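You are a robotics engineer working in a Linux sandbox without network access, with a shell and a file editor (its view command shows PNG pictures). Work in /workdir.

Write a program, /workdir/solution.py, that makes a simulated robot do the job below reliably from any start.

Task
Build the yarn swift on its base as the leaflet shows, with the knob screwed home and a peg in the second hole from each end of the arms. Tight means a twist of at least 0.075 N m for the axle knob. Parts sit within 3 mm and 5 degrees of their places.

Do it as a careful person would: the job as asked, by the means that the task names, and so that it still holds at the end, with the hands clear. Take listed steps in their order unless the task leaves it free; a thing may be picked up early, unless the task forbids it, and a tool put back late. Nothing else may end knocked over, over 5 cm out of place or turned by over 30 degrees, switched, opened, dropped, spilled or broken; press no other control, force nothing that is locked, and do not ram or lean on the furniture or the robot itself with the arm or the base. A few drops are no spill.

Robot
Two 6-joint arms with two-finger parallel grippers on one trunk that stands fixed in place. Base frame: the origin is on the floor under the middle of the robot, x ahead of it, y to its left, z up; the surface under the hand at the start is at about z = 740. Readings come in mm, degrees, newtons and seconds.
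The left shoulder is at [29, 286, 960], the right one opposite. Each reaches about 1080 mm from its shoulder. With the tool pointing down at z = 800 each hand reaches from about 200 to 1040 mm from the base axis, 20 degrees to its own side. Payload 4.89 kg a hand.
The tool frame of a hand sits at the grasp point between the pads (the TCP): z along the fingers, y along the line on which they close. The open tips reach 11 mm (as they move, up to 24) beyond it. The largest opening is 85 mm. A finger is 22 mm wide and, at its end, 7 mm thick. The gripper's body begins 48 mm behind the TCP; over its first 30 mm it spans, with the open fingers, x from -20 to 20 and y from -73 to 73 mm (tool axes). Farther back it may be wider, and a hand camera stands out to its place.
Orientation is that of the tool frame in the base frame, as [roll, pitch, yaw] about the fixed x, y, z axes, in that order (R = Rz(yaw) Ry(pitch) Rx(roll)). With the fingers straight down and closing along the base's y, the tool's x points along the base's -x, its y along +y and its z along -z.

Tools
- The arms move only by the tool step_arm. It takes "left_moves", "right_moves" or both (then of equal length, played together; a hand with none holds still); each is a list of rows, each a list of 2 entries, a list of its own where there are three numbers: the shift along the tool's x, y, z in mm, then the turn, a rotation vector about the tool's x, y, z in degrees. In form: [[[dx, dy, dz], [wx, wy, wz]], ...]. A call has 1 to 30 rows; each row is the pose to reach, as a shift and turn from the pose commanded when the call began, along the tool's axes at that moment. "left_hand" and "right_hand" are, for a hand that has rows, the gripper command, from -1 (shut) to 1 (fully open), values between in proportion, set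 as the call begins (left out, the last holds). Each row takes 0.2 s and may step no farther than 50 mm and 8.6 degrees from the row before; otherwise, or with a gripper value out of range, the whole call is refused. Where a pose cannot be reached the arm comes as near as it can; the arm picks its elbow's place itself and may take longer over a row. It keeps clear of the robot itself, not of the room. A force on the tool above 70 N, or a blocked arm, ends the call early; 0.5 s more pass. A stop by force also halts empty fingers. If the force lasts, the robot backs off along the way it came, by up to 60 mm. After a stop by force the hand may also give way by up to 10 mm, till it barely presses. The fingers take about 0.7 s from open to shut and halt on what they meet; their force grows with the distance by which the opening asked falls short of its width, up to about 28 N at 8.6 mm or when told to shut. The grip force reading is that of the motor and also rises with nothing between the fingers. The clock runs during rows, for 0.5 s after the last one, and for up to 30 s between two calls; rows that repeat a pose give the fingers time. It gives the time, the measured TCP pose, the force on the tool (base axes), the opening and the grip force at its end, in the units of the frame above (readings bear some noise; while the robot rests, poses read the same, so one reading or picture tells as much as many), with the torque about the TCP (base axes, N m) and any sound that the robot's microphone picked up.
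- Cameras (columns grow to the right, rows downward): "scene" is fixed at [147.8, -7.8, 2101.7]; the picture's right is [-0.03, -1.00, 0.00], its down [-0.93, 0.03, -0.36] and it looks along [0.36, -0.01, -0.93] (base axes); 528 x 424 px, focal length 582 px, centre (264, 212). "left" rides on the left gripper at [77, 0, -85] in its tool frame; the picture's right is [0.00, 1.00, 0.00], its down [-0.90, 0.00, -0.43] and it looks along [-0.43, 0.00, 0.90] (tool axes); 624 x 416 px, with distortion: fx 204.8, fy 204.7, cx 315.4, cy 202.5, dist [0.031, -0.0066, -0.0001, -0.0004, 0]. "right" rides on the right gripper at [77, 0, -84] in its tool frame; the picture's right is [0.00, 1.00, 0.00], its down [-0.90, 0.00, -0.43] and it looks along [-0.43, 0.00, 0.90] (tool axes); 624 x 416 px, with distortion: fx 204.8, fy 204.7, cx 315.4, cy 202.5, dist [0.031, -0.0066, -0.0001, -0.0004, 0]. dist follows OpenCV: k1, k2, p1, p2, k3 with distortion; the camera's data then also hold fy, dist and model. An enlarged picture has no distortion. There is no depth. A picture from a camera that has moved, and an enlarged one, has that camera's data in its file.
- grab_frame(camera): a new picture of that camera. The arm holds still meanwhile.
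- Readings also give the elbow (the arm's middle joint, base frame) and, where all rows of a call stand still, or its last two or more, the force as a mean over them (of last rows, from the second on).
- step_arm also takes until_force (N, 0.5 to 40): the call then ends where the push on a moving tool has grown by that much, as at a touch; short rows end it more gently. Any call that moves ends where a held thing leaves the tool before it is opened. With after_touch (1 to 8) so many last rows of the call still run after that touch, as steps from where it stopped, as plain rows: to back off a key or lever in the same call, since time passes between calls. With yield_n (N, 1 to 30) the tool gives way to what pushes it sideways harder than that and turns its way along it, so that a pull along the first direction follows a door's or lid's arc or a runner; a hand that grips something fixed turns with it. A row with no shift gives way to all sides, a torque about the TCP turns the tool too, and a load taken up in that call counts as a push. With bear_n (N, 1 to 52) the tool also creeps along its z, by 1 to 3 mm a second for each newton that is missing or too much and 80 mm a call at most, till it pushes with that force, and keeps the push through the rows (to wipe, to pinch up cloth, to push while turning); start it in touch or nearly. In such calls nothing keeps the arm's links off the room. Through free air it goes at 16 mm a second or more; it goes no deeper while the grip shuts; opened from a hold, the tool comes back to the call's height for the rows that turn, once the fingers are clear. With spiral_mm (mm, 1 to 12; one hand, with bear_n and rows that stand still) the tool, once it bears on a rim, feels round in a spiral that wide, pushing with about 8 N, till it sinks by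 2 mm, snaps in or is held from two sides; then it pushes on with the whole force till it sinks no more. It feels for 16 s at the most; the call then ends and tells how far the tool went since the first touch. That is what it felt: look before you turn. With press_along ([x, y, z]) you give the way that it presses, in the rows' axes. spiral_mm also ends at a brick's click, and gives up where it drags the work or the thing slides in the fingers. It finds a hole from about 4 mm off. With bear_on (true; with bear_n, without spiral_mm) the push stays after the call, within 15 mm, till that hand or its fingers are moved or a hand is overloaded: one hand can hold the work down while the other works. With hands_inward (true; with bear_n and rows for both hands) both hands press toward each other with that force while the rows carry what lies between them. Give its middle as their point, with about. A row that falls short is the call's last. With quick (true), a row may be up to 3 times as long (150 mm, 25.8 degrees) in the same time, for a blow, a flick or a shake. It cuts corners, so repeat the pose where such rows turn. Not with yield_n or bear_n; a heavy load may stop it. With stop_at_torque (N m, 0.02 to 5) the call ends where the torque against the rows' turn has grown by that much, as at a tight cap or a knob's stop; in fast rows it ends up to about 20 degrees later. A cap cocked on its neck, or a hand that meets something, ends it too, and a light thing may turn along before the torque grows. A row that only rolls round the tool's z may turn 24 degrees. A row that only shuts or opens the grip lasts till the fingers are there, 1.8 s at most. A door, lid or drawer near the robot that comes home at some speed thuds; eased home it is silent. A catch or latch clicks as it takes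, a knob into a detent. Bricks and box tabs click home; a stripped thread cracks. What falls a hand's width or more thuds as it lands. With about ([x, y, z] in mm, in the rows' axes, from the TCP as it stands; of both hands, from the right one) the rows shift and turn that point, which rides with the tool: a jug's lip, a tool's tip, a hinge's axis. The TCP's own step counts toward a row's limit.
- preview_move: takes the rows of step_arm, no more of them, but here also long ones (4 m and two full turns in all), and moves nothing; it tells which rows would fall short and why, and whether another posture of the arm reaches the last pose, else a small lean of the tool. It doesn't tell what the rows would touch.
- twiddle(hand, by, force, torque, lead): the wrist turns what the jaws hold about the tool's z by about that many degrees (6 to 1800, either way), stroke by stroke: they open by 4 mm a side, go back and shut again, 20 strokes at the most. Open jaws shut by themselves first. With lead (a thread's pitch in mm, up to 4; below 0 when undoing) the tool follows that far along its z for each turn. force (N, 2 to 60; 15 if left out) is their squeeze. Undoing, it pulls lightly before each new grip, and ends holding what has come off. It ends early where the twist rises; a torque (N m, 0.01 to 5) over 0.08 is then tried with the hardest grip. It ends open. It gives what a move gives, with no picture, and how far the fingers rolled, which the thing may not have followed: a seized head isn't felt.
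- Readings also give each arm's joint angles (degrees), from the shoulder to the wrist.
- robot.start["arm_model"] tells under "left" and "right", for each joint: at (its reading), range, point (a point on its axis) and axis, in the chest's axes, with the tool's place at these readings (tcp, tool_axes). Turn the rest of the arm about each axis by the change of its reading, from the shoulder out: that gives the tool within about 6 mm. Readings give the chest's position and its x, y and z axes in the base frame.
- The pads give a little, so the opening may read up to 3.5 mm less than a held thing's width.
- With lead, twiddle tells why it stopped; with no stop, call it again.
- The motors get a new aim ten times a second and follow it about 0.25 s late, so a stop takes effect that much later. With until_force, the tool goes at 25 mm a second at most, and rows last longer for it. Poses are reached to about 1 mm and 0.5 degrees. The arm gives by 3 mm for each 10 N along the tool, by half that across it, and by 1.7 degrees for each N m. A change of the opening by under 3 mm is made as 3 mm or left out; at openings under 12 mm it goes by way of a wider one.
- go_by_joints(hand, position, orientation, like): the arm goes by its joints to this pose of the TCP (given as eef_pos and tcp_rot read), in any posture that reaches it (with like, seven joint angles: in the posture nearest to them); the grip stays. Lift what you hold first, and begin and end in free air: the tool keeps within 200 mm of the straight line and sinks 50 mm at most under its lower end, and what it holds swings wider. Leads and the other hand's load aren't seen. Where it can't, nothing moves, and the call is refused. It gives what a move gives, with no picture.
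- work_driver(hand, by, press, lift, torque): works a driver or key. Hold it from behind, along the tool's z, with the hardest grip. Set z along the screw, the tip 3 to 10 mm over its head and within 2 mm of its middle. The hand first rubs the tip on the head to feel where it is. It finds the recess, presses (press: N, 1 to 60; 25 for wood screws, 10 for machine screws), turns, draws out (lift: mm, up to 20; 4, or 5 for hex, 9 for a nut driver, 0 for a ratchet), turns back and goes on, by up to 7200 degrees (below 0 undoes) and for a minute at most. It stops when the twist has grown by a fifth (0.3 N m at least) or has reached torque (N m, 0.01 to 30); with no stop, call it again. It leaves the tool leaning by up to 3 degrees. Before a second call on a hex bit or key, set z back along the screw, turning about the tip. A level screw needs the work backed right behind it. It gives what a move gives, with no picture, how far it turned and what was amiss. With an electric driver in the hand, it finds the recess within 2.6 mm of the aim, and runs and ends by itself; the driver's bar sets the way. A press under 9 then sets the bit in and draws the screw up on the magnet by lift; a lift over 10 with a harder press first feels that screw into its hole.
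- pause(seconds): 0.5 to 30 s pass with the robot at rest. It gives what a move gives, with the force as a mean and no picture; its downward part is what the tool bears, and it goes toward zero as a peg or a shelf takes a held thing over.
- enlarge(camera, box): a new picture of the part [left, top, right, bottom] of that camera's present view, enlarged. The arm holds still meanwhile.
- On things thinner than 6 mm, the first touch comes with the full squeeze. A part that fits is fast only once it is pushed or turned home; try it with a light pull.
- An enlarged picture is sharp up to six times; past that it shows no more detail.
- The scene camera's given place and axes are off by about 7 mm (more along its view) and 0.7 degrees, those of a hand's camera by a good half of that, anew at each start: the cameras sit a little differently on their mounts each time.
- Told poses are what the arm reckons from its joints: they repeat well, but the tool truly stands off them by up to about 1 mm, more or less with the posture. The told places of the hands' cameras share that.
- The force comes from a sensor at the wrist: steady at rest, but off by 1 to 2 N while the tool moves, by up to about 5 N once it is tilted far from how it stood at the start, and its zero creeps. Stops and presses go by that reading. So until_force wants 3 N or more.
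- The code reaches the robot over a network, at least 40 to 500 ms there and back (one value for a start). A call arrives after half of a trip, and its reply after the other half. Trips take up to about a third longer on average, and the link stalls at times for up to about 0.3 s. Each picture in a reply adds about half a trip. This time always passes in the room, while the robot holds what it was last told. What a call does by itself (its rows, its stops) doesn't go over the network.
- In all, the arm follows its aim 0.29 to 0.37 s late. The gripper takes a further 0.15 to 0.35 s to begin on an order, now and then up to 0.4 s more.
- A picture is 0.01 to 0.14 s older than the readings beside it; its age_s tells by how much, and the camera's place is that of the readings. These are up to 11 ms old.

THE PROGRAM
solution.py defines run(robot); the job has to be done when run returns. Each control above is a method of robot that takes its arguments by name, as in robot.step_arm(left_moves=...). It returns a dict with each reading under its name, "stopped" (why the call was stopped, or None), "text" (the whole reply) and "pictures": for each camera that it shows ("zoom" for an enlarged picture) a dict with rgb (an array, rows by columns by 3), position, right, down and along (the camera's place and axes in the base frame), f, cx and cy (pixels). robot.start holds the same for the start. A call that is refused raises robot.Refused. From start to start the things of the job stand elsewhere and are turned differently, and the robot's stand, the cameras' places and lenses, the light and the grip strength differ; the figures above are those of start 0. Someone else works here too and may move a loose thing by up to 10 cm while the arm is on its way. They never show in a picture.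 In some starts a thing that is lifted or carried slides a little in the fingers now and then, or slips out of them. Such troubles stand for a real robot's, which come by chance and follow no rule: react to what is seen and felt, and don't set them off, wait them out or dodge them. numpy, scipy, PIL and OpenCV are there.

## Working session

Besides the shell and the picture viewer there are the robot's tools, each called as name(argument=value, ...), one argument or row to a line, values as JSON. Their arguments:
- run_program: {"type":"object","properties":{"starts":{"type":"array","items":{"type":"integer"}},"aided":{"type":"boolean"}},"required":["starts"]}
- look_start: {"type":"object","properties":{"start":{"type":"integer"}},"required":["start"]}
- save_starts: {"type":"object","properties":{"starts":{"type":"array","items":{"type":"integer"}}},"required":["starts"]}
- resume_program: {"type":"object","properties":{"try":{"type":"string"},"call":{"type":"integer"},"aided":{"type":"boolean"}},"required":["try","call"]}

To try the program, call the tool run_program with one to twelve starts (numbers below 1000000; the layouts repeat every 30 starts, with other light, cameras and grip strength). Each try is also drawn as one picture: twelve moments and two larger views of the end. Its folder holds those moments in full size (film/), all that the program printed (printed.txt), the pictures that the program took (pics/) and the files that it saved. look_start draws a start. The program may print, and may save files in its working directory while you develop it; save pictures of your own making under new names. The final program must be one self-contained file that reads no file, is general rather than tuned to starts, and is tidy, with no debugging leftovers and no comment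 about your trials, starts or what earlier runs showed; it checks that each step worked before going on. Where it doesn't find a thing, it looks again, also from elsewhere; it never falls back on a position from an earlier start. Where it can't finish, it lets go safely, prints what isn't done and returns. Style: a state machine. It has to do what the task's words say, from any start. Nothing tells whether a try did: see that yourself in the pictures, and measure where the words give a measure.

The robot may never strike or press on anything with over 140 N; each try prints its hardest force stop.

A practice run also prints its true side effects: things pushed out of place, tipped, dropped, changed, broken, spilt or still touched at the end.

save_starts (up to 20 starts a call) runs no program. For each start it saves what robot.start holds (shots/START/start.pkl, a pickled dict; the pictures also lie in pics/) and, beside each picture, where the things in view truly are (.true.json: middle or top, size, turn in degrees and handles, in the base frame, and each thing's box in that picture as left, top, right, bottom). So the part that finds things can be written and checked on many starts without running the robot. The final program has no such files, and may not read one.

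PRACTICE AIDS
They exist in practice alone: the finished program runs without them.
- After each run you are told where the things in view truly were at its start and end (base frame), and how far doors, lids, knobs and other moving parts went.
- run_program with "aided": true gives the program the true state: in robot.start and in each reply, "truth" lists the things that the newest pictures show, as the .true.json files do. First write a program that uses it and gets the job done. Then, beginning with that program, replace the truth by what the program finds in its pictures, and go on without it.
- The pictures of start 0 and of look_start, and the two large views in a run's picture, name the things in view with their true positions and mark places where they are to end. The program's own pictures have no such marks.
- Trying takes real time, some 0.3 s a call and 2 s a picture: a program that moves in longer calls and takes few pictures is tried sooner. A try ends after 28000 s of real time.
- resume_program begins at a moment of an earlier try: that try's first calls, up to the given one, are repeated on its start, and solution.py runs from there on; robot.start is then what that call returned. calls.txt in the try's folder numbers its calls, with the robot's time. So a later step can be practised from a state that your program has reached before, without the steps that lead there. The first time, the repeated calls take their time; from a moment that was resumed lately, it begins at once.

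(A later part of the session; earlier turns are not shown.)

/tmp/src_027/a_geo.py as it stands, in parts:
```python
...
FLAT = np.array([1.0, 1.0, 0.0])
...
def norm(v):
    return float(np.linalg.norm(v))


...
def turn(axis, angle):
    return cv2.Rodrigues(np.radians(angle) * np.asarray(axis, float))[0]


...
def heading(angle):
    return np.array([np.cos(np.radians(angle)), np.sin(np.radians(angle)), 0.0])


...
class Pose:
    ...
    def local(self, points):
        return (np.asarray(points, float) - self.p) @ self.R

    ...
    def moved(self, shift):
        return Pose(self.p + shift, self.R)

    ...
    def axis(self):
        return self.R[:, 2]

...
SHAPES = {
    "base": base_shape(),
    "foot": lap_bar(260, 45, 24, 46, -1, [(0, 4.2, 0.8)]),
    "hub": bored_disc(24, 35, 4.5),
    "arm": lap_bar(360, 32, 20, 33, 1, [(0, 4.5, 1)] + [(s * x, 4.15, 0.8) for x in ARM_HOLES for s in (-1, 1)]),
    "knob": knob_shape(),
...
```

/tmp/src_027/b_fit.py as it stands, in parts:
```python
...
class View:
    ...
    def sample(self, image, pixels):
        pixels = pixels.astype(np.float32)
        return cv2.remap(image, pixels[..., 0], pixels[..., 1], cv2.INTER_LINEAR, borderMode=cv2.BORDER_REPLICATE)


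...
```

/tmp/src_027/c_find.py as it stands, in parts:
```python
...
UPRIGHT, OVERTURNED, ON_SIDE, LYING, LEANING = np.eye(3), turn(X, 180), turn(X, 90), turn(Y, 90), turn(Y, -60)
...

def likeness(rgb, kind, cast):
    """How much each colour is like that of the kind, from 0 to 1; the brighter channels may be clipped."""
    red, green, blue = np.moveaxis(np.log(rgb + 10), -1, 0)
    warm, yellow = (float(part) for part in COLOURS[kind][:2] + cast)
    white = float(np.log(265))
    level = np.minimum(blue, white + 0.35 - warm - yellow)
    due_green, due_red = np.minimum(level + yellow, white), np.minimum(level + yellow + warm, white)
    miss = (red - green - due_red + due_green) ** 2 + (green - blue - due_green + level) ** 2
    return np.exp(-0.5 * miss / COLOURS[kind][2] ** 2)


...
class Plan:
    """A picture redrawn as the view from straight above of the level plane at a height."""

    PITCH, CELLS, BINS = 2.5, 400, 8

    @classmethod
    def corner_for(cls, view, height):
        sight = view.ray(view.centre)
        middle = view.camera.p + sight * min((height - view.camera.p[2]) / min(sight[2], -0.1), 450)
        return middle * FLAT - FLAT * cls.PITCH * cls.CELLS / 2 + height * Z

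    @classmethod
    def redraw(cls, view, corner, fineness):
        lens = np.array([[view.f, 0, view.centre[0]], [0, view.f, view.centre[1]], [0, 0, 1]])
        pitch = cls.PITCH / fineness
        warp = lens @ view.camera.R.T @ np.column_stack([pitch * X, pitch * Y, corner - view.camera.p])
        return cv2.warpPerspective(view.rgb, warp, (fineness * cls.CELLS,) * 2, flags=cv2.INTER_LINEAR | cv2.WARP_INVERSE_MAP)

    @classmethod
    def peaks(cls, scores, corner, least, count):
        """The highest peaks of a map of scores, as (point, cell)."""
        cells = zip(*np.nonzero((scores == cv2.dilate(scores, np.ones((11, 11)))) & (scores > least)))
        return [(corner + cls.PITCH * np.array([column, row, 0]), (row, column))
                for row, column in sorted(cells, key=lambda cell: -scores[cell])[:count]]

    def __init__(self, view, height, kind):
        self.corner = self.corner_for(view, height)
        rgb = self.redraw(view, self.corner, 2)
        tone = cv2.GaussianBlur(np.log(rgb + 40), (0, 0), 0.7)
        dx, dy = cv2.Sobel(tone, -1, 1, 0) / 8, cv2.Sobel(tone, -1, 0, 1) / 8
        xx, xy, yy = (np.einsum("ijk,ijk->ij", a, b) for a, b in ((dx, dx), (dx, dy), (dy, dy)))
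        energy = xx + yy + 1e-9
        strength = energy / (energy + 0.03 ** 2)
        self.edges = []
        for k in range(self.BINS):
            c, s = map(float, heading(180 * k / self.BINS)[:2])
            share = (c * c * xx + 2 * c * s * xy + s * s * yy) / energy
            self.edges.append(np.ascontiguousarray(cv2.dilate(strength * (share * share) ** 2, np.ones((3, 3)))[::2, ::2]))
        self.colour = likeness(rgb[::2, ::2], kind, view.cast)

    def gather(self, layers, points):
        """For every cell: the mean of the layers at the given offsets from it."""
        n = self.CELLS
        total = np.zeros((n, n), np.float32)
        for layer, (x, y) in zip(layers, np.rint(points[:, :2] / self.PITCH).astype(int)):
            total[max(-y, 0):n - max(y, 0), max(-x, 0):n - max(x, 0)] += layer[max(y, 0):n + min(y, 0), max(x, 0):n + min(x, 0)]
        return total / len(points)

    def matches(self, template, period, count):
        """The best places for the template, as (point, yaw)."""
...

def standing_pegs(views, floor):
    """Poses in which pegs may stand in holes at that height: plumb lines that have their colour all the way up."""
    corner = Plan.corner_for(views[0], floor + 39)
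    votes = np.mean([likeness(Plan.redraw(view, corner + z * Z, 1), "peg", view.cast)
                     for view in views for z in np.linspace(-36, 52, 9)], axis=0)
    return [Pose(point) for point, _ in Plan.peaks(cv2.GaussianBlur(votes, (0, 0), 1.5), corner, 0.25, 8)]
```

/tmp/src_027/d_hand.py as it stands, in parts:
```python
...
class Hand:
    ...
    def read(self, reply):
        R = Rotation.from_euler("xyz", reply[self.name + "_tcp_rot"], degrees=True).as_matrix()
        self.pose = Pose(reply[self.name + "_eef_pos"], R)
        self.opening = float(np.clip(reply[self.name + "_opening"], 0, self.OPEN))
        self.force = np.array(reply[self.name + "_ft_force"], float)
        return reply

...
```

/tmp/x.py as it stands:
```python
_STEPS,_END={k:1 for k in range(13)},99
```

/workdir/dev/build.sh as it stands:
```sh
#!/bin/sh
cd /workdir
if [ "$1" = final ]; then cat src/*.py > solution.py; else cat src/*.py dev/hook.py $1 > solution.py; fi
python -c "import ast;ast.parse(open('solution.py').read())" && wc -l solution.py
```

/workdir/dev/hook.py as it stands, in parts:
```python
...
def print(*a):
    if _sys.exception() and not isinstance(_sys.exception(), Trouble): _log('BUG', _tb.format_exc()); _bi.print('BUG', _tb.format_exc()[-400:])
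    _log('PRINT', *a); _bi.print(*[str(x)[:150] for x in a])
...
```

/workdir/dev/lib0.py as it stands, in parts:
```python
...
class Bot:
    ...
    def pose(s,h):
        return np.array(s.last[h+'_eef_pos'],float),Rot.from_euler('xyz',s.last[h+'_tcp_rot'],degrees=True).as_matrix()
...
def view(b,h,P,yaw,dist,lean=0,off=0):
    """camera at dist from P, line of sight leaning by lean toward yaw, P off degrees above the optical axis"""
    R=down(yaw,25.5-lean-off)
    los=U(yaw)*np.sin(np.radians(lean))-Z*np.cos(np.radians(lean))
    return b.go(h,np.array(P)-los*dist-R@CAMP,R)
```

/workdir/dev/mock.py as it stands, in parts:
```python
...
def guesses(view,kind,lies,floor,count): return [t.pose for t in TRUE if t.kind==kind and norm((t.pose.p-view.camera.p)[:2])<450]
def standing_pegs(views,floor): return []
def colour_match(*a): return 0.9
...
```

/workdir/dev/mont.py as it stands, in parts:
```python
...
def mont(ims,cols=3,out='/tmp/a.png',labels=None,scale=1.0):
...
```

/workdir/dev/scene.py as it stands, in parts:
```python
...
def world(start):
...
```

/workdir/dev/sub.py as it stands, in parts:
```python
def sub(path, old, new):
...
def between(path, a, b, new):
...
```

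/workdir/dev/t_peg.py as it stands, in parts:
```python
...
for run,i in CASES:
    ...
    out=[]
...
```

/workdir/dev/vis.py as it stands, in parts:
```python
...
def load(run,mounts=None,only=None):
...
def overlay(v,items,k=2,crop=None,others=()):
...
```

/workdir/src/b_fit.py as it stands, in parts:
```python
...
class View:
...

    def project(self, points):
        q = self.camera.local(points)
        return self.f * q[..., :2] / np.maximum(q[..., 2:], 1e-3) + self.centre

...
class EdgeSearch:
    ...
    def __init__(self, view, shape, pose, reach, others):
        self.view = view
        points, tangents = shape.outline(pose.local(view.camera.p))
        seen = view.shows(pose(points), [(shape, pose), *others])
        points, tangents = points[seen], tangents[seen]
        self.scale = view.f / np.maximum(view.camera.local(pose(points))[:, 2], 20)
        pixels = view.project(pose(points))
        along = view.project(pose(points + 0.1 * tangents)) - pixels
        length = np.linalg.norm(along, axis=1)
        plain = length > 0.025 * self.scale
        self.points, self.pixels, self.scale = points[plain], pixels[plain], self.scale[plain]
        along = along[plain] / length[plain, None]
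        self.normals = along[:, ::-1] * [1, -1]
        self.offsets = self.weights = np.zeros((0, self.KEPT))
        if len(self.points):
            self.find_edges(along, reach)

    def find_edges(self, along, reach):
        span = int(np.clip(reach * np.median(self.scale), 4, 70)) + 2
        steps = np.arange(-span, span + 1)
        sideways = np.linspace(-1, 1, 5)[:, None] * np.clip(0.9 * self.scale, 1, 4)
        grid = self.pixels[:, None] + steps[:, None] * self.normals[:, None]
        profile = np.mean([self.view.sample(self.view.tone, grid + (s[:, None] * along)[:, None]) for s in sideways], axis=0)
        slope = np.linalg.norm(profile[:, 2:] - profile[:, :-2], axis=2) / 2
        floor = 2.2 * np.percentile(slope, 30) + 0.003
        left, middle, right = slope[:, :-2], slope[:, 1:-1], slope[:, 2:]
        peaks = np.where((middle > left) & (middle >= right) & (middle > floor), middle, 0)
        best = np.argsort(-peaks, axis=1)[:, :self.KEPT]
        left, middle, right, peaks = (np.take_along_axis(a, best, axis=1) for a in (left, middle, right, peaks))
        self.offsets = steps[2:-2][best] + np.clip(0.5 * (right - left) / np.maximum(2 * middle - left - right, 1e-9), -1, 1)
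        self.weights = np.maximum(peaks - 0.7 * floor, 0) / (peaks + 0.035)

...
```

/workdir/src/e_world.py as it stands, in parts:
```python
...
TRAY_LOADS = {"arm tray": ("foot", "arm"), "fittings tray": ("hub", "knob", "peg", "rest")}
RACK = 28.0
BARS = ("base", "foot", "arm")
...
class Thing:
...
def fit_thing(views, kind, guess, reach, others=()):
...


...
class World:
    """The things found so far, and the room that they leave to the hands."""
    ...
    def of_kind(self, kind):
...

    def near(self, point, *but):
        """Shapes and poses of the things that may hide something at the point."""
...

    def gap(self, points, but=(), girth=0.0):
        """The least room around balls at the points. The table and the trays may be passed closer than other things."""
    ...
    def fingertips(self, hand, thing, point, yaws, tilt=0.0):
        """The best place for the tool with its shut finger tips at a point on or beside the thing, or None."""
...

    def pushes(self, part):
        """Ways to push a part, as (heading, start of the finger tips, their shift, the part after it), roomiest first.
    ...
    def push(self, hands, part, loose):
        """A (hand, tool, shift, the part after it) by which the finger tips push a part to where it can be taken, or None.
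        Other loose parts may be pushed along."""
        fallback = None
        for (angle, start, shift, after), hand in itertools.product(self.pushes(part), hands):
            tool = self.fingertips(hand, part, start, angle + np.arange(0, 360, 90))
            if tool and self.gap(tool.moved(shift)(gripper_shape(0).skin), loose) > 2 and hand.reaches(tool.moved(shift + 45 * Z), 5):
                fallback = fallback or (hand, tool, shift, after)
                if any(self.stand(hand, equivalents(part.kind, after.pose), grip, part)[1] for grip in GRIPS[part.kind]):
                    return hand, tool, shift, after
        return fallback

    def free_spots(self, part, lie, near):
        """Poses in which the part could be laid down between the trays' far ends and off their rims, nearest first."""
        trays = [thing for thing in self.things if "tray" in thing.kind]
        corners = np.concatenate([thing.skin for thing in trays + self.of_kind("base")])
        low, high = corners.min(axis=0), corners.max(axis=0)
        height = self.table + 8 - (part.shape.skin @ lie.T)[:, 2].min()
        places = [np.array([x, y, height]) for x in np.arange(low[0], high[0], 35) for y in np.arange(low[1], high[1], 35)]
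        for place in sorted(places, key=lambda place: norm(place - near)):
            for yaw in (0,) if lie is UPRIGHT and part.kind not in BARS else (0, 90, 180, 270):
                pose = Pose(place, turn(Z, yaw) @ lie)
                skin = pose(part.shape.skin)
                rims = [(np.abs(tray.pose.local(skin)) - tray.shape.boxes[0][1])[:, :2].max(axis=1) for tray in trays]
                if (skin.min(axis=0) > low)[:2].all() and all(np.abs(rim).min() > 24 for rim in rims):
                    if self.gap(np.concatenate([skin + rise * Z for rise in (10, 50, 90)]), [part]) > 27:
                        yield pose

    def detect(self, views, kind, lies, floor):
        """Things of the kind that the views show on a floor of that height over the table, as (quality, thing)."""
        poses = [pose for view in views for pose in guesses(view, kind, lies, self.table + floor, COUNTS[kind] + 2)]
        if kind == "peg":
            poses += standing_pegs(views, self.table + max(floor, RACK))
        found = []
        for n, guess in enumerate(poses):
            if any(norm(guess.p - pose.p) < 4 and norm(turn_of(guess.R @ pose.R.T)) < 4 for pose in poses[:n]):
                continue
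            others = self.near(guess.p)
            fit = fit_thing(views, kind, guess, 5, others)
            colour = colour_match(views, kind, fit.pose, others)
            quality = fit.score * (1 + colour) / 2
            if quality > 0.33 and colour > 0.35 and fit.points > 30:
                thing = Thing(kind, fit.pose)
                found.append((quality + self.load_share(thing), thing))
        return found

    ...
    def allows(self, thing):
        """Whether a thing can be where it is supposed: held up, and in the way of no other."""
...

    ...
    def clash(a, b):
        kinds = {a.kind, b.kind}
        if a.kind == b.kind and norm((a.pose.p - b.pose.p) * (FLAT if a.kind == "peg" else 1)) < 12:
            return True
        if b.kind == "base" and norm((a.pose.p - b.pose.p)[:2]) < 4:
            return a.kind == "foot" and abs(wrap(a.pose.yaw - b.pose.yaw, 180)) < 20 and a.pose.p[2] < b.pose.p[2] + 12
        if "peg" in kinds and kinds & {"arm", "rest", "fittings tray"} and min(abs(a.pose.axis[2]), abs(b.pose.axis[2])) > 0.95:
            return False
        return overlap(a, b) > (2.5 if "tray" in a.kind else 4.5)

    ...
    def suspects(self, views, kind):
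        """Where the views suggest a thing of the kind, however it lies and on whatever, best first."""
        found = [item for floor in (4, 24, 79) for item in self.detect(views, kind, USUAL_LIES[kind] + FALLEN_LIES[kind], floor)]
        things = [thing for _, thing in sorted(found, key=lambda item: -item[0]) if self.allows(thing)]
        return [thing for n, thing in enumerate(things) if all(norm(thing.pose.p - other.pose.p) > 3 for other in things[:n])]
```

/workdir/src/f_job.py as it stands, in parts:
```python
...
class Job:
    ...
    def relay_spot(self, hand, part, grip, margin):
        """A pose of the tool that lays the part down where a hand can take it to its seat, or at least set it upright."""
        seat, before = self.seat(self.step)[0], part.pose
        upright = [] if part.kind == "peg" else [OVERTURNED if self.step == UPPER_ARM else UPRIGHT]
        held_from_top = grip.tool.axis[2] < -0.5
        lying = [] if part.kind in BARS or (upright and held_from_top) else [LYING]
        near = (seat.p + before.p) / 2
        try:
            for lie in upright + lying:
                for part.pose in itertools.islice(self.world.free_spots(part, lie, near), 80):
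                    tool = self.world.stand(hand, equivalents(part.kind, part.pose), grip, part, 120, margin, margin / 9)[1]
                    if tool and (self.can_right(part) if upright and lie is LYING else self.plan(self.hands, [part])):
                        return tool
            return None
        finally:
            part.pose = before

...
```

```bash
cd /workdir && cat > /tmp/e3.py <<'EOF'
exec(open('dev/sub.py').read())
sub('b_fit','''    def project(self, points):''','''    @functools.cached_property
    def ruddy(self):
        """The tone with its redness stressed: that sets a peg off from its shadow and from pale wood."""
        return np.dstack([self.tone, 3 * (self.tone[..., 0] - self.tone[..., 1])])

    def project(self, points):''')
sub('b_fit','''            self.find_edges(along, reach)

    def find_edges(self, along, reach):''','''            self.find_edges(view.ruddy if shape is SHAPES["peg"] else view.tone, along, reach)

    def find_edges(self, image, along, reach):''')
sub('b_fit','self.view.sample(self.view.tone, grid','self.view.sample(image, grid')
sub('c_find','''    def gather(self, layers, points):
        """For every cell: the mean of the layers at the given offsets from it."""
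        n = self.CELLS
        total = np.zeros((n, n), np.float32)
        for layer, (x, y) in zip(layers, np.rint(points[:, :2] / self.PITCH).astype(int)):
            total[max(-y, 0):n - max(y, 0), max(-x, 0):n - max(x, 0)] += layer[max(y, 0):n + min(y, 0), max(x, 0):n + min(x, 0)]
        return total / len(points)

''','')
sub('c_find','''    def __init__(self, view, height, kind):''','''    @classmethod
    def gather(cls, layers, points):
        """For every cell: the mean of the layers at the given offsets from it."""
        n = cls.CELLS
        total = np.zeros((n, n), np.float32)
        for layer, (x, y) in zip(layers, np.rint(points[:, :2] / cls.PITCH).astype(int)):
            total[max(-y, 0):n - max(y, 0), max(-x, 0):n - max(x, 0)] += layer[max(y, 0):n + min(y, 0), max(x, 0):n + min(x, 0)]
        return total / len(points)

    def __init__(self, view, height, kind):''')
s=open('src/c_find.py').read()
i=s.index('def standing_pegs')
s=s[:i]+'''def standing_pegs(views, floor):
    """Poses in which pegs may stand in holes at that height, plumb or askew: lines that have their colour all the way up."""
    corner, heights = Plan.corner_for(views[0], floor + 39), np.linspace(-36, 52, 9)
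    layers = [np.mean([likeness(Plan.redraw(view, corner + z * Z, 1), "peg", view.cast) for view in views], axis=0) for z in heights]
    layers = [cv2.GaussianBlur(layer, (0, 0), 1.5) - cv2.blur(layer, (21, 21)) for layer in layers]
    askew = [turn(heading(angle), tilt) for tilt in (10, 20, 30) for angle in range(0, 360, 600 // tilt)]
    poses = []
    for lies, count in (([UPRIGHT], 8), (askew, 5)):
        votes = np.array([Plan.gather(layers, np.outer(heights, R[:, 2] / R[2, 2])) for R in lies])
        for point, (row, column) in Plan.peaks(votes.max(axis=0), corner, 0.15, count):
            R = lies[votes[:, row, column].argmax()]
            poses.append(Pose(point + 60 * (1 - R[2, 2]) * R[:, 2], R))
    return poses
'''
open('src/c_find.py','w').write(s)
sub('e_world','abs(b.pose.axis[2])) > 0.95','abs(b.pose.axis[2])) > 0.8')
EOF
python /tmp/e3.py && cat > dev/t_stand.py <<'EOF'
for f in ('vis','scene','replay'): exec(open('dev/%s.py'%f).read())
cv2.setNumThreads(1)
def old(views, floor):
    corner = Plan.corner_for(views[0], floor + 39)
    votes = np.mean([likeness(Plan.redraw(view, corner + z * Z, 1), "peg", view.cast) for view in views for z in np.linspace(-36, 52, 9)], axis=0)
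    return [Pose(point) for point, _ in Plan.peaks(cv2.GaussianBlur(votes, (0, 0), 1.5), corner, 0.25, 8)]
_pk=Plan.peaks.__func__; VAL=[]
def pk(cls,scores,corner,least,count):
    r=_pk(cls,scores,corner,least,count); VAL.extend(scores[c] for p,c in r); return r
Plan.peaks=classmethod(pk)
for run in sorted(glob.glob('runs/02[1678]*/shots.pkl')):
    run=run.split('/')[1]
    S=pickle.load(open('runs/%s/shots.pkl'%run,'rb'))
    idx=[i for i,s in enumerate(S) if s['tag'].endswith('take_stock') and s['hand']=='right'][:2]
    if len(idx)<2 or not S[idx[0]].get('truth'): continue
    V,_=load(run,only=idx); views=[V[i] for i in idx]
    T={tuple(t['centre']) for v in views for t in v.truth if t['name']=='skein peg'}
    out=[]
    for f in (old,standing_pegs):
        VAL.clear(); P=f(views,768)
        k=[int(np.argmin([norm(p.p-c) for p in P])) for c in T]
        out.append('%d %s %s min %.2f other %.2f'%(len(P),sorted(k),int(max(norm(P[j].p-c) for j,c in zip(k,T))),min(VAL[j] for j in k),max([0]+[VAL[j] for j in range(len(P)) if j not in k and P[j].axis[2]>0.999])))
    print(run,' | '.join(out),flush=True)
EOF
python dev/t_stand.py > /tmp/s1.txt 2>&1 & python dev/t_peg.py; wait; cat /tmp/s1.txt
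```

```text
026_start102 125 1 [((758.0, -256.0, 747.0), 90, 'rank 0 err 1')] 6s
026_start102 142 1 [((779.0, -340.0, 807.0), 0, 'rank 0 err 1')] 7s
026_start91 108 1 [((716.0, -162.0, 747.0), 90, 'rank 0 err 1')] 6s
026_start91 126 4 [((746.0, -62.0, 771.0), 90, 'rank 0 err 0')] 6s
026_start91 155 3 [((490.0, 140.0, 757.0), 87, 'rank 0 err 2')] 7s
026_start95 122 1 [((842.0, -84.0, 747.0), 90, 'rank 0 err 2')] 6s
026_start95 139 2 [((791.0, -296.0, 775.0), 90, 'rank 0 err 1')] 6s
026_start95 141 2 [((791.0, -296.0, 775.0), 90, 'rank 0 err 1')] 6s
026_start95 143 0 [((791.0, -296.0, 775.0), 90, None)] 6s
026_start95 324 3 [((829.0, -30.0, 858.0), 0, 'rank 0 err 293'), ((560.0, -70.0, 747.0), 90, 'rank 0 err 1'), ((735.0, 127.0, 858.0), 0, 'rank 0 err 285'), ((791.0, -296.0, 775.0), 90, 'rank 0 err 324')] 8s
026_start95 333 3 [((829.0, -30.0, 858.0), 0, 'rank 0 err 184'), ((626.0, -112.0, 747.0), 90, 'rank 1 err 2'), ((735.0, 127.0, 858.0), 0, 'rank 0 err 1'), ((791.0, -296.0, 775.0), 90, 'rank 1 err 250')] 7s
026_start98 119 1 [((808.0, -22.0, 747.0), 90, 'rank 0 err 2')] 7s
026_start98 140 3 [((726.0, -248.0, 815.0), 24, 'rank 1 err 1'), ((808.0, -22.0, 747.0), 90, 'rank 0 err 2')] 7s
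026_start98 155 2 [((724.0, -248.0, 814.0), 27, 'rank 0 err 425')] 6s
026_start99 197 1 [((545.0, 113.0, 759.0), 103, 'rank 0 err 2')] 7s
026_start99 211 9 [((490.0, 1.0, 747.0), 90, 'rank 2 err 1'), ((584.0, 161.0, 858.0), 0, 'rank 8 err 54'), ((585.0, -153.0, 747.0), 90, 'rank 3 err 1'), ((766.0, 134.0, 858.0), 0, 'rank 0 err 2')] 7s
027_start128 95 2 [((603.0, -119.0, 747.0), 90, 'rank 0 err 1')] 7s
027_start128 110 2 [((591.0, -120.0, 747.0), 90, 'rank 0 err 1')] 7s
026_start102 8 [0, 1, 2, 3] 1 min 0.73 other 0.69 | 10 [0, 1, 2, 3] 1 min 0.54 other 0.17
026_start105 4 [0, 1, 2, 3] 3 min 0.46 other 0.00 | 8 [0, 2, 3, 5] 2 min 0.36 other 0.51
026_start90 7 [0, 1, 2, 3] 2 min 0.72 other 0.68 | 9 [1, 2, 3, 5] 2 min 0.53 other 0.59
026_start91 7 [0, 1, 2, 3] 4 min 0.73 other 0.55 | 9 [3, 4, 5, 7] 1 min 0.53 other 0.59
026_start93 5 [0, 1, 2, 3] 1 min 0.75 other 0.70 | 9 [0, 1, 2, 3] 1 min 0.57 other 0.00
026_start95 6 [0, 1, 2, 3] 1 min 0.65 other 0.40 | 8 [0, 1, 2, 3] 1 min 0.48 other 0.00
026_start98 5 [0, 1, 2, 3] 1 min 0.54 other 0.29 | 8 [0, 1, 2, 3] 1 min 0.40 other 0.00
026_start99 6 [0, 1, 2, 3] 1 min 0.63 other 0.32 | 9 [0, 1, 2, 3] 1 min 0.47 other 0.00
027_start121 7 [0, 1, 2, 6] 4 min 0.68 other 0.77 | 9 [1, 3, 4, 6] 2 min 0.49 other 0.59
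027_start122 8 [0, 1, 3, 6] 1 min 0.59 other 0.77 | 10 [1, 3, 5, 7] 1 min 0.43 other 0.56
027_start123 6 [0, 1, 2, 3] 2 min 0.64 other 0.59 | 9 [1, 2, 3, 7] 2 min 0.48 other 0.53
027_start124 4 [0, 1, 2, 3] 3 min 0.40 other 0.00 | 9 [0, 1, 2, 3] 3 min 0.27 other 0.00
027_start125 5 [0, 1, 2, 3] 2 min 0.72 other 0.45 | 9 [0, 1, 2, 3] 1 min 0.52 other 0.00
027_start127 6 [0, 1, 2, 3] 1 min 0.73 other 0.70 | 9 [0, 1, 2, 3] 1 min 0.55 other 0.00
027_start128 5 [0, 1, 2, 3] 3 min 0.56 other 0.31 | 8 [0, 1, 2, 3] 3 min 0.41 other 0.00
027_start129 7 [0, 1, 2, 3] 3 min 0.68 other 0.27 | 8 [0, 2, 5, 7] 2 min 0.51 other 0.56
027_start130 7 [0, 1, 2, 3] 2 min 0.60 other 0.35 | 9 [0, 1, 2, 3] 2 min 0.46 other 0.00
027_start131 5 [0, 1, 2, 3] 1 min 0.55 other 0.26 | 9 [0, 1, 2, 3] 1 min 0.40 other 0.00
027_start133 7 [0, 1, 2, 3] 1 min 0.62 other 0.29 | 9 [0, 1, 2, 3] 1 min 0.48 other 0.00
027_start137 6 [0, 1, 2, 4] 2 min 0.64 other 0.67 | 10 [0, 2, 3, 6] 2 min 0.49 other 0.57
028_start150 6 [0, 1, 2, 5] 3 min 0.60 other 0.63 | 9 [0, 3, 4, 6] 3 min 0.45 other 0.56
028_start151 6 [0, 1, 2, 3] 3 min 0.68 other 0.64 | 9 [1, 4, 5, 7] 2 min 0.50 other 0.57
028_start152 7 [0, 1, 2, 4] 3 min 0.49 other 0.65 | 10 [1, 2, 3, 5] 5 min 0.36 other 0.56
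028_start153 6 [0, 1, 2, 3] 1 min 0.71 other 0.35 | 9 [1, 2, 3, 6] 1 min 0.51 other 0.56
028_start154 4 [0, 1, 2, 3] 2 min 0.40 other 0.00 | 9 [0, 1, 2, 3] 2 min 0.27 other 0.00
028_start156 8 [0, 1, 2, 3] 2 min 0.72 other 0.53 | 9 [1, 2, 3, 4] 2 min 0.54 other 0.57
028_start157 8 [0, 1, 2, 3] 2 min 0.67 other 0.41 | 9 [0, 1, 2, 3] 2 min 0.51 other 0.00
028_start159 5 [0, 1, 2, 3] 2 min 0.65 other 0.30 | 8 [0, 1, 4, 5] 1 min 0.52 other 0.53
028_start162 8 [0, 1, 2, 3] 2 min 0.75 other 0.40 | 9 [1, 3, 4, 7] 2 min 0.52 other 0.59
028_start163 4 [0, 1, 2, 3] 3 min 0.71 other 0.00 | 8 [0, 2, 3, 7] 3 min 0.53 other 0.58
028_start165 6 [0, 1, 2, 3] 1 min 0.53 other 0.25 | 8 [2, 3, 4, 5] 1 min 0.41 other 0.55
028_start166 5 [0, 1, 2, 3] 2 min 0.57 other 0.30 | 9 [0, 1, 2, 3] 2 min 0.43 other 0.00
```

```bash
cd /workdir && cat > /tmp/f.py <<'EOF'
for f in ('vis','scene','replay'): exec(open('dev/%s.py'%f).read())
ims=[]
for run,i,c in (('026_start98',140,(726,-248,815)),('026_start98',155,(724,-248,814))):
    V,_=load(run,only=[i,i+1]); views=V[i:i+2]
    W=World(); W.things=[Thing(k,Pose(p,R)) for k,p,R in views[0].s['world']]; W.table=W.of_kind('base')[0].pose.p[2]-12
    print([(t.kind,t.pose.p.round()) for t in W.things if t.kind in('peg','fittings tray')])
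    G=standing_pegs(views,W.table+RACK)
    best=None
    for g in G:
        print('guess',ps(g))
        if norm(g.p-c)<25:
            o=W.near(g.p); f=fit_thing(views,'peg',g,5,o); col=colour_match(views,'peg',f.pose,o)
            print('   ->',ps(f.pose),'%.2f'%f.score,f.points,'col %.2f'%col,W.allows(Thing('peg',f.pose)))
            if best is None or f.score>best.score: best=f
    if best:
        for v in views: ims.append(overlay(v,[(SHAPES['peg'],best.pose)],4,(c,620,460),W.near(np.array(c))))
mont(ims,2)
EOF
python /tmp/f.py
```

```text
[('peg', array([745., 139., 860.])), ('peg', array([ 748., -200.,  808.])), ('fittings tray', array([ 633., -270.,  750.])), ('peg', array([ 780., -367.,  773.]))]
guess [ 749.16 -200.79  808.08] yaw 0.00 ax [0. 0.]
guess [ 709.16 -245.79  808.08] yaw 0.00 ax [0. 0.]
   -> [ 715.19 -244.29  810.57] yaw 0.04 ax [-7.04  0.65] 0.19 148 col 0.24 True
guess [ 749.02 -200.71  808.97] yaw 0.38 ax [-8.62  4.97]
guess [ 727.92 -245.79  811.48] yaw 0.00 ax [-19.6   0. ]
   -> [ 725.91 -247.84  813.57] yaw -0.48 ax [-23.14  -2.43] 0.53 228 col 0.45 True
guess [ 717.79 -267.01  815.04] yaw 2.50 ax [-9.8  26.92]
   -> [ 715.63 -272.69  812.15] yaw 1.55 ax [-6.71 27.16] 0.32 152 col 0.35 True
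guess [761.58 -13.87 815.04] yaw -3.99 ax [-18.41 -21.95]
guess [747.79 150.43 815.04] yaw -2.50 ax [ -9.8  -26.92]
[('peg', array([745., 139., 860.])), ('peg', array([744., -44., 860.])), ('fittings tray', array([ 633., -270.,  750.])), ('peg', array([809., -21., 747.]))]
guess [ 787.93 -634.26  808.08] yaw 0.00 ax [0. 0.]
guess [ 784.05 -612.99  815.04] yaw 2.50 ax [-9.8  26.92]
guess [ 714.36 -239.88  811.48] yaw -1.57 ax [-16.97  -9.8 ]
   -> [ 718.3  -239.73  813.94] yaw -2.26 ax [-20.28 -10.61] 0.37 228 col 0.27 True
guess [ 700.43 -236.92  808.97] yaw 0.00 ax [ 0.   -9.95]
guess [804.05 -95.54 815.04] yaw -2.50 ax [ -9.8  -26.92]
guess [ 731.55 -265.54  815.04] yaw -2.50 ax [ -9.8  -26.92]
   -> [ 730.08 -266.81  814.63] yaw -2.74 ax [-10.48 -27.17] 0.24 152 col 0.20 True
```

View /tmp/a.png

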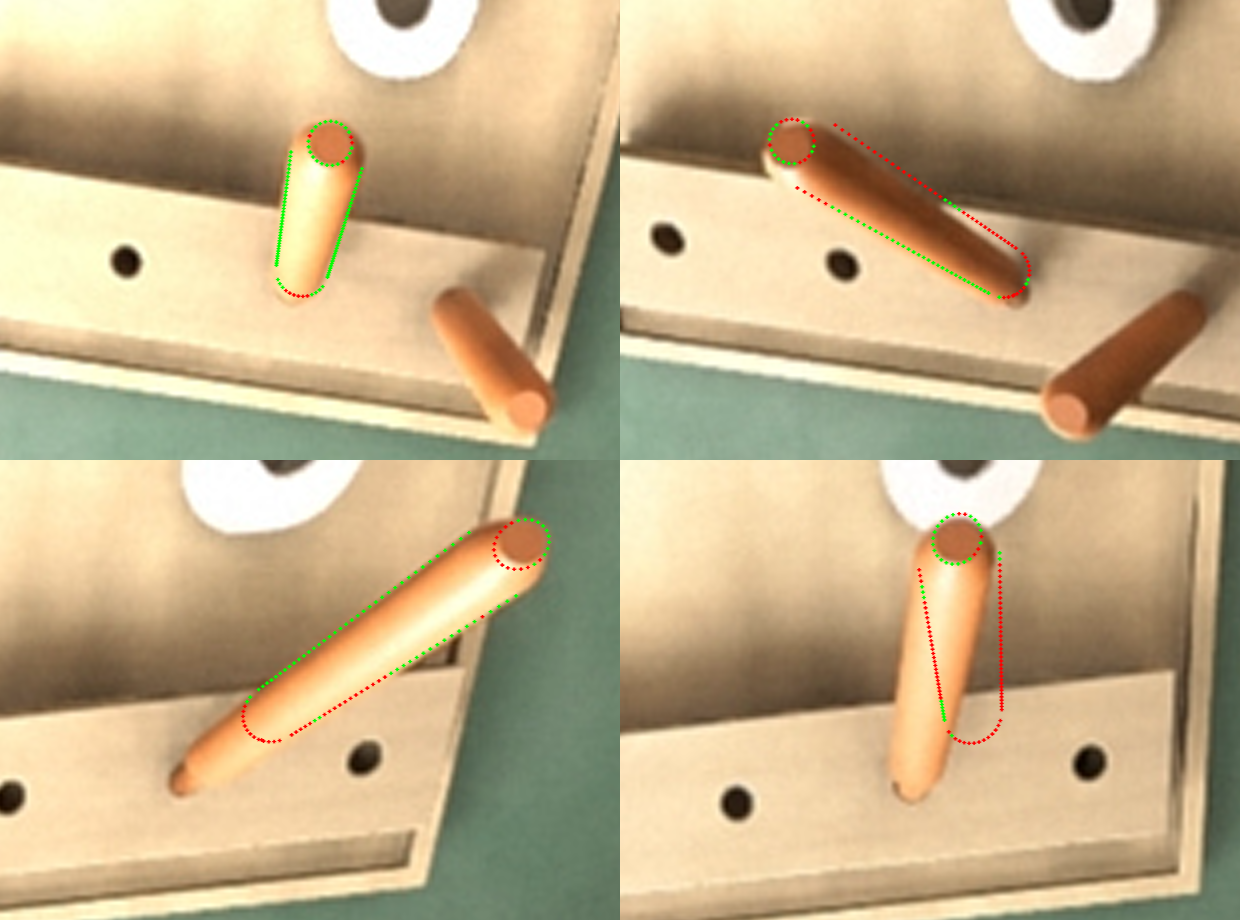

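```bash
cd /workdir && cat > /tmp/e4.py <<'EOF'
exec(open('dev/sub.py').read())
s=open('src/c_find.py').read()
i=s.index('def standing_pegs')
s=s[:i]+'''def standing_pegs(views, lies, floor, count):
    """Poses in which pegs may stand in holes at that height: lines that have their colour all the way up."""
    corner, heights = Plan.corner_for(views[0], floor + 39), np.linspace(-36, 52, 9)
    layers = [np.mean([likeness(Plan.redraw(view, corner + z * Z, 1), "peg", view.cast) for view in views], axis=0) for z in heights]
    layers = [cv2.GaussianBlur(layer, (0, 0), 1.5) - cv2.blur(layer, (21, 21)) for layer in layers]
    votes = np.array([Plan.gather(layers, np.outer(heights, lie[:, 2] / lie[2, 2])) for lie in lies])
    for point, (row, column) in Plan.peaks(votes.max(axis=0), corner, 0.12, count):
        lie = lies[votes[:, row, column].argmax()]
        yield Pose(point + 60 * (1 - lie[2, 2]) * lie[:, 2], lie)
'''
open('src/c_find.py','w').write(s)
sub('c_find','''

def likeness(''','''ASKEW = [turn(heading(angle), tilt) for tilt in (10, 20, 30) for angle in range(0, 360, 600 // tilt)]


def likeness(''')
sub('e_world','''            poses += standing_pegs(views, self.table + max(floor, RACK))''','''            poses += standing_pegs(views, [UPRIGHT], self.table + max(floor, RACK), 8)
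            poses += standing_pegs(views, ASKEW, self.table + floor, 5) if floor >= RACK else []''')
sub('e_world','for floor in (4, 24, 79) for item','for floor in (4, RACK, 79) for item')
EOF
python /tmp/e4.py; sed -n 14,26p src/c_find.py; sed -i 's/def standing_pegs(views,floor): return \[\]/def standing_pegs(*a): return []/' dev/mock.py; python dev/t_peg.py
```

```text
              "arm": [(UPRIGHT, 180), (OVERTURNED, 180)], "peg": [], "rest": [(UPRIGHT, 0)],
              "arm tray": [(UPRIGHT, 180)], "fittings tray": [(UPRIGHT, 360)]}
ROLLED = [(turn(X, angle), 360) for angle in (45, 90, 135)]
FALLEN_LIES = {"foot": [(OVERTURNED, 180), *ROLLED], "hub": [(LYING, 180)], "arm": ROLLED,
               "knob": [(OVERTURNED, 0), (turn(Y, 50), 360), (LYING, 360)], "peg": [(LYING, 360)], "rest": [(LYING, 180)]}
ASKEW = [turn(heading(angle), tilt) for tilt in (10, 20, 30) for angle in range(0, 360, 600 // tilt)]


def likeness(rgb, kind, cast):
    """How much each colour is like that of the kind, from 0 to 1; the brighter channels may be clipped."""
    red, green, blue = np.moveaxis(np.log(rgb + 10), -1, 0)
    warm, yellow = (float(part) for part in COLOURS[kind][:2] + cast)
    white = float(np.log(265))
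026_start102 125 1 [((758.0, -256.0, 747.0), 90, 'rank 0 err 1')] 7s
026_start102 142 1 [((779.0, -340.0, 807.0), 0, 'rank 0 err 1')] 7s
026_start91 108 4 [((716.0, -162.0, 747.0), 90, 'rank 0 err 1')] 7s
026_start91 126 4 [((746.0, -62.0, 771.0), 90, 'rank 0 err 0')] 7s
026_start91 155 3 [((490.0, 140.0, 757.0), 87, 'rank 0 err 2')] 7s
026_start95 122 1 [((842.0, -84.0, 747.0), 90, 'rank 0 err 3')] 6s
026_start95 139 2 [((791.0, -296.0, 775.0), 90, 'rank 0 err 1')] 6s
026_start95 141 1 [((791.0, -296.0, 775.0), 90, 'rank 0 err 1')] 6s
026_start95 143 0 [((791.0, -296.0, 775.0), 90, None)] 6s
026_start95 324 2 [((829.0, -30.0, 858.0), 0, 'rank 0 err 293'), ((560.0, -70.0, 747.0), 90, 'rank 0 err 1'), ((735.0, 127.0, 858.0), 0, 'rank 0 err 285'), ((791.0, -296.0, 775.0), 90, 'rank 0 err 324')] 7s
026_start95 333 3 [((829.0, -30.0, 858.0), 0, 'rank 0 err 184'), ((626.0, -112.0, 747.0), 90, 'rank 1 err 2'), ((735.0, 127.0, 858.0), 0, 'rank 0 err 1'), ((791.0, -296.0, 775.0), 90, 'rank 1 err 250')] 7s
026_start98 119 1 [((808.0, -22.0, 747.0), 90, 'rank 0 err 2')] 6s
026_start98 140 2 [((726.0, -248.0, 815.0), 24, 'rank 1 err 1'), ((808.0, -22.0, 747.0), 90, 'rank 0 err 2')] 6s
026_start98 155 2 [((724.0, -248.0, 814.0), 27, 'rank 0 err 425')] 6s
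026_start99 197 1 [((545.0, 113.0, 759.0), 103, 'rank 0 err 2')] 7s
026_start99 211 9 [((490.0, 1.0, 747.0), 90, 'rank 2 err 1'), ((584.0, 161.0, 858.0), 0, 'rank 8 err 54'), ((585.0, -153.0, 747.0), 90, 'rank 3 err 1'), ((766.0, 134.0, 858.0), 0, 'rank 0 err 2')] 7s
027_start128 95 2 [((603.0, -119.0, 747.0), 90, 'rank 0 err 1')] 7s
027_start128 110 1 [((591.0, -120.0, 747.0), 90, 'rank 0 err 1')] 7s
```

```bash
cd /workdir && echo '_STEPS,_END={k:int(5<=k<9 or _rng.random()<0.4) for k in range(13)},99' > /tmp/x.py; cat dev/x_drop.py /tmp/x.py > /tmp/y.py; dev/build.sh /tmp/y.py && (python dev/mock.py 13 3 > /tmp/m1.txt 2>&1 & python dev/mock.py 4 4 > /tmp/m2.txt 2>&1; wait); tail -n 4 /tmp/m1.txt /tmp/m2.txt | cut -c1-300
```

```text
1965 solution.py
==> /tmp/m1.txt <==
peg 4: no hand gets at the part
peg 4: no hand gets at the part
Not done: peg 4, yarn rest 1, yarn rest 2, yarn rest 3, yarn rest 4
13 3 cpu 220 collisions 0 unreachable 0 set_down 2 turn 2 hand_over 0 push 0

==> /tmp/m2.txt <==
Not done: peg 3, peg 4, yarn rest 1, yarn rest 2, yarn rest 3, yarn rest 4
4 4 cpu 200 collisions 0 unreachable 0 set_down 19 turn 1 hand_over 0 push 0
```

```bash
cd /workdir && for f in 13_3 4_4; do echo "--- $f"; grep -n "LANDS\|DROP\|PRINT\|plan " /tmp/mock/log_$f.txt | tail -n 32 | head -n 20 | cut -c1-170; done
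```

```text
--- 13_3
99:[186 243s]   plan right knob [ 658. -309.  758.] y0.0 ax[0. 0.] grip 0
109:[203 275s]   plan left knob [641.05 -56.56 750.  ] y90.0 ax[0. 0.] grip 0
137:[241 327s]   plan left peg [ 878. -144.  807.] y-86.0 ax[0. 0.] grip 2
143:[250 339s]   LANDS peg [907.77 -99.05 755.3 ] y-12.5 ax[ 55.9 -12.4]
144:[252 342s]   DROP peg 1 [872.14 -29.52 946.12]
145:[252 342s] PRINT peg 1: dropped
160:[274 367s]   plan right peg [ 887. -282.  807.] y-86.0 ax[0. 0.] grip 3
177:[300 397s]   plan right peg [ 884. -236.  807.] y-86.0 ax[0. 0.] grip 1
183:[308 405s]   LANDS peg [ 986.64 -247.37  747.3 ] y-73.8 ax[ 16. -55.]
184:[310 408s]   DROP peg 2 [ 887.4  -201.15  988.39]
185:[310 408s] PRINT peg 2: dropped
200:[331 431s]   plan right peg [ 881. -190.  807.] y-86.0 ax[0. 0.] grip 1
235:[378 485s]   plan left peg [676.05  13.44 755.  ] y180.0 ax[-57.3   0. ] grip 3
236:[378 485s]   plan right peg [907.77 -99.05 755.3 ] y-12.5 ax[ 55.9 -12.4] grip 8
246:[397 521s]   plan left peg [676.05  13.44 746.76] y90.0 ax[-57.3  -0. ] grip 5
252:[406 531s]   LANDS peg [721.88 -29.51 747.3 ] y-176.4 ax[-57.2  -3.6]
253:[408 534s]   DROP peg 3 [671.02  56.54 873.23]
254:[408 534s] PRINT peg 3: dropped
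284:[449 594s]   plan right peg [721.88 -29.51 747.3 ] y-176.4 ax[-57.2  -3.6] grip 5
299:[471 622s] PRINT peg 4: no hand gets at the part
--- 4_4
288:[459 588s]   plan left peg [594.2  218.44 746.76] y-90.0 ax[-57.3   0. ] grip 18
298:[475 606s]   plan right peg [594.2  218.44 755.  ] y180.0 ax[-57.3   0. ] grip 2
299:[475 606s]   plan left peg [594.2  218.44 746.76] y-90.0 ax[-57.3  -0. ]v grip 18
309:[491 624s]   plan right peg [594.2  218.44 755.  ] y180.0 ax[-57.3   0. ] grip 2
310:[491 624s]   plan left peg [594.2  218.44 746.76] y-90.0 ax[-57.3   0. ]v grip 18
320:[507 642s]   plan right peg [594.2  218.44 755.  ] y180.0 ax[-57.3   0. ] grip 2
321:[507 642s]   plan left peg [594.2  218.44 746.76] y-90.0 ax[-57.3  -0. ]v grip 18
331:[523 660s]   plan right peg [594.2  218.44 755.  ] y180.0 ax[-57.3   0. ] grip 2
332:[523 660s]   plan left peg [594.19 218.44 746.76] y-90.0 ax[-57.3   0. ]v grip 18
342:[539 679s]   plan right peg [594.2  218.44 755.  ] y180.0 ax[-57.3   0. ] grip 2
343:[539 679s]   plan left peg [594.2  218.44 746.76] y-90.0 ax[-57.3  -0. ]v grip 18
353:[555 697s]   plan right peg [594.2  218.44 755.  ] y180.0 ax[-57.3   0. ] grip 2
354:[555 697s]   plan left peg [594.19 218.44 746.76] y-90.0 ax[-57.3   0. ]v grip 18
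364:[571 715s]   plan right peg [594.2  218.44 755.  ] y180.0 ax[-57.3   0. ] grip 2
365:[571 715s]   plan left peg [594.2  218.44 746.76] y-90.0 ax[-57.3   0. ]v grip 18
375:[587 733s]   plan right peg [594.2  218.44 755.  ] y180.0 ax[-57.3   0. ] grip 2
376:[587 733s]   plan left peg [594.2  218.45 746.76] y-90.0 ax[-57.3  -0. ]v grip 18
386:[603 751s]   plan right peg [594.2  218.44 755.  ] y180.0 ax[-57.3   0. ] grip 2
387:[603 751s]   plan left peg [594.2  218.44 746.76] y-90.0 ax[-57.3  -0. ]v grip 18
397:[619 770s]   plan right peg [594.2  218.44 755.  ] y180.0 ax[-57.3   0. ] grip 2
```

```bash
cd /workdir && cat > /tmp/e5.py <<'EOF'
exec(open('dev/sub.py').read())
sub('e_world','''        for (angle, start, shift, after), hand in itertools.product(self.pushes(part), hands):
            tool = self.fingertips(hand, part, start, angle + np.arange(0, 360, 90))''','''        for tilt, (angle, start, shift, after), hand in itertools.product((0, -35), self.pushes(part), hands):
            tool = self.fingertips(hand, part, start, angle + np.arange(0, 360, 90), tilt)''')
between('e_world','''        height = self.table + 8 - (part.shape.skin''','''                    if self.gap(np.concatenate([skin + rise''','''        height = self.table - (part.shape.skin @ lie.T)[:, 2].min()
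        places = [np.array([x, y, height]) for x in np.arange(low[0], high[0], 35) for y in np.arange(low[1], high[1], 35)]
        for place in sorted(places, key=lambda place: norm(place - near)):
            for yaw in (0,) if lie is UPRIGHT and part.kind not in BARS else (0, 90, 180, 270):
                pose = Pose(place, turn(Z, yaw) @ lie)
                skin = pose(part.shape.skin)
                rims = np.array([(np.abs(tray.pose.local(skin)) - tray.shape.boxes[0][1])[:, :2].max(axis=1) for tray in trays])
                if (skin.min(axis=0) > low)[:2].all() and (np.abs(rims) > 24).all() and norm((place - besides) * FLAT) > 20:
                    pose = pose.moved(8 * Z * (rims < 0).any())
''')
EOF
cat dev/sub.py; python /tmp/e5.py; grep -n "def free_spots" -A 20 src/e_world.py
```

```text
def sub(path, old, new):
    path='/workdir/src/'+path+'.py' if '/' not in path else path
    s=open(path).read(); assert s.count(old)==1,(path,old,s.count(old)); open(path,'w').write(s.replace(old,new))
def between(path, a, b, new):
    path='/workdir/src/'+path+'.py' if '/' not in path else path
    s=open(path).read(); assert s.count(a)==1,(a,s.count(a)); i=s.index(a); j=s.index(b,i+1) if b else len(s); open(path,'w').write(s[:i]+new+s[j:])
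216:    def free_spots(self, part, lie, near):
217-        """Poses in which the part could be laid down between the trays' far ends and off their rims, nearest first."""
218-        trays = [thing for thing in self.things if "tray" in thing.kind]
219-        corners = np.concatenate([thing.skin for thing in trays + self.of_kind("base")])
220-        low, high = corners.min(axis=0), corners.max(axis=0)
221-        height = self.table - (part.shape.skin @ lie.T)[:, 2].min()
222-        places = [np.array([x, y, height]) for x in np.arange(low[0], high[0], 35) for y in np.arange(low[1], high[1], 35)]
223-        for place in sorted(places, key=lambda place: norm(place - near)):
224-            for yaw in (0,) if lie is UPRIGHT and part.kind not in BARS else (0, 90, 180, 270):
225-                pose = Pose(place, turn(Z, yaw) @ lie)
226-                skin = pose(part.shape.skin)
227-                rims = np.array([(np.abs(tray.pose.local(skin)) - tray.shape.boxes[0][1])[:, :2].max(axis=1) for tray in trays])
228-                if (skin.min(axis=0) > low)[:2].all() and (np.abs(rims) > 24).all() and norm((place - besides) * FLAT) > 20:
229-                    pose = pose.moved(8 * Z * (rims < 0).any())
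230-                    if self.gap(np.concatenate([skin + rise * Z for rise in (10, 50, 90)]), [part]) > 27:
231-                        yield pose
232-
233-    def detect(self, views, kind, lies, floor):
234-        """Things of the kind that the views show on a floor of that height over the table, as (quality, thing)."""
235-        poses = [pose for view in views for pose in guesses(view, kind, lies, self.table + floor, COUNTS[kind] + 2)]
236-        if kind == "peg":
```

```bash
cd /workdir && cat > /tmp/e6.py <<'EOF'
exec(open('dev/sub.py').read())
between('e_world','''                pose = Pose(place, turn(Z, yaw) @ lie)
                skin = pose(part''','''    def detect(''','''                pose = Pose(place, turn(Z, yaw) @ lie)
                skin = pose(part.shape.skin)
                rims = np.array([(np.abs(tray.pose.local(skin)) - tray.shape.boxes[0][1])[:, :2].max(axis=1) for tray in trays])
                floor = TRAY_FLOOR * (rims < 0).any()
                if (skin.min(axis=0) > low)[:2].all() and (np.abs(rims) > 24).all():
                    if self.gap(np.concatenate([skin + (floor + rise) * Z for rise in (10, 50, 90)]), [part]) > 27:
                        yield pose.moved(floor * Z)

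''')
sub('e_world','RACK = 28.0','TRAY_FLOOR, RACK = 8.0, 28.0')
sub('f_job','''                for part.pose in itertools.islice(self.world.free_spots(part, lie, near), 80):''',
'''                spots = (spot for spot in self.world.free_spots(part, lie, near) if norm(spot.p - before.p) > 20)
                for part.pose in itertools.islice(spots, 80):''')
EOF
python /tmp/e6.py; dev/build.sh /tmp/y.py && (python dev/mock.py 13 3 > /tmp/m1.txt 2>&1 & python dev/mock.py 4 4 > /tmp/m2.txt 2>&1; wait); tail -n 4 /tmp/m1.txt /tmp/m2.txt | cut -c1-300
```

```text
1967 solution.py
Still running in the background as job /tmp/bash_jobs.1000/004eb1bb3d39 (pid 8899).
```

```bash
cd /workdir; tail -n 4 /tmp/m1.txt /tmp/m2.txt | cut -c1-300; ps aux --sort=-%cpu | head -4 | cut -c1-200; which py-spy
```

```text
==> /tmp/m1.txt <==

==> /tmp/m2.txt <==
Not done: peg 3, peg 4, yarn rest 1, yarn rest 2, yarn rest 3, yarn rest 4
4 4 cpu 130 collisions 0 unreachable 0 set_down 1 turn 1 hand_over 0 push 1
USER       PID %CPU %MEM    VSZ   RSS TTY      STAT START   TIME COMMAND
agent     9032 25.0  0.1   7112  4216 ?        R    01:01   0:00 ps aux --sort=-%cpu
root         1  0.4  0.3  66612 14444 ?        S<Ll Dec25   3:28 /process_api --firecracker-init --addr 0.0.0.0:2024 --max-ws-buffer-size 32768 --block-local-connections --log-vsock-port 5002 --controwhich: no py-spy in (/usr/local/sbin:/usr/local/bin:/usr/sbin:/usr/bin:/sbin:/bin)
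```

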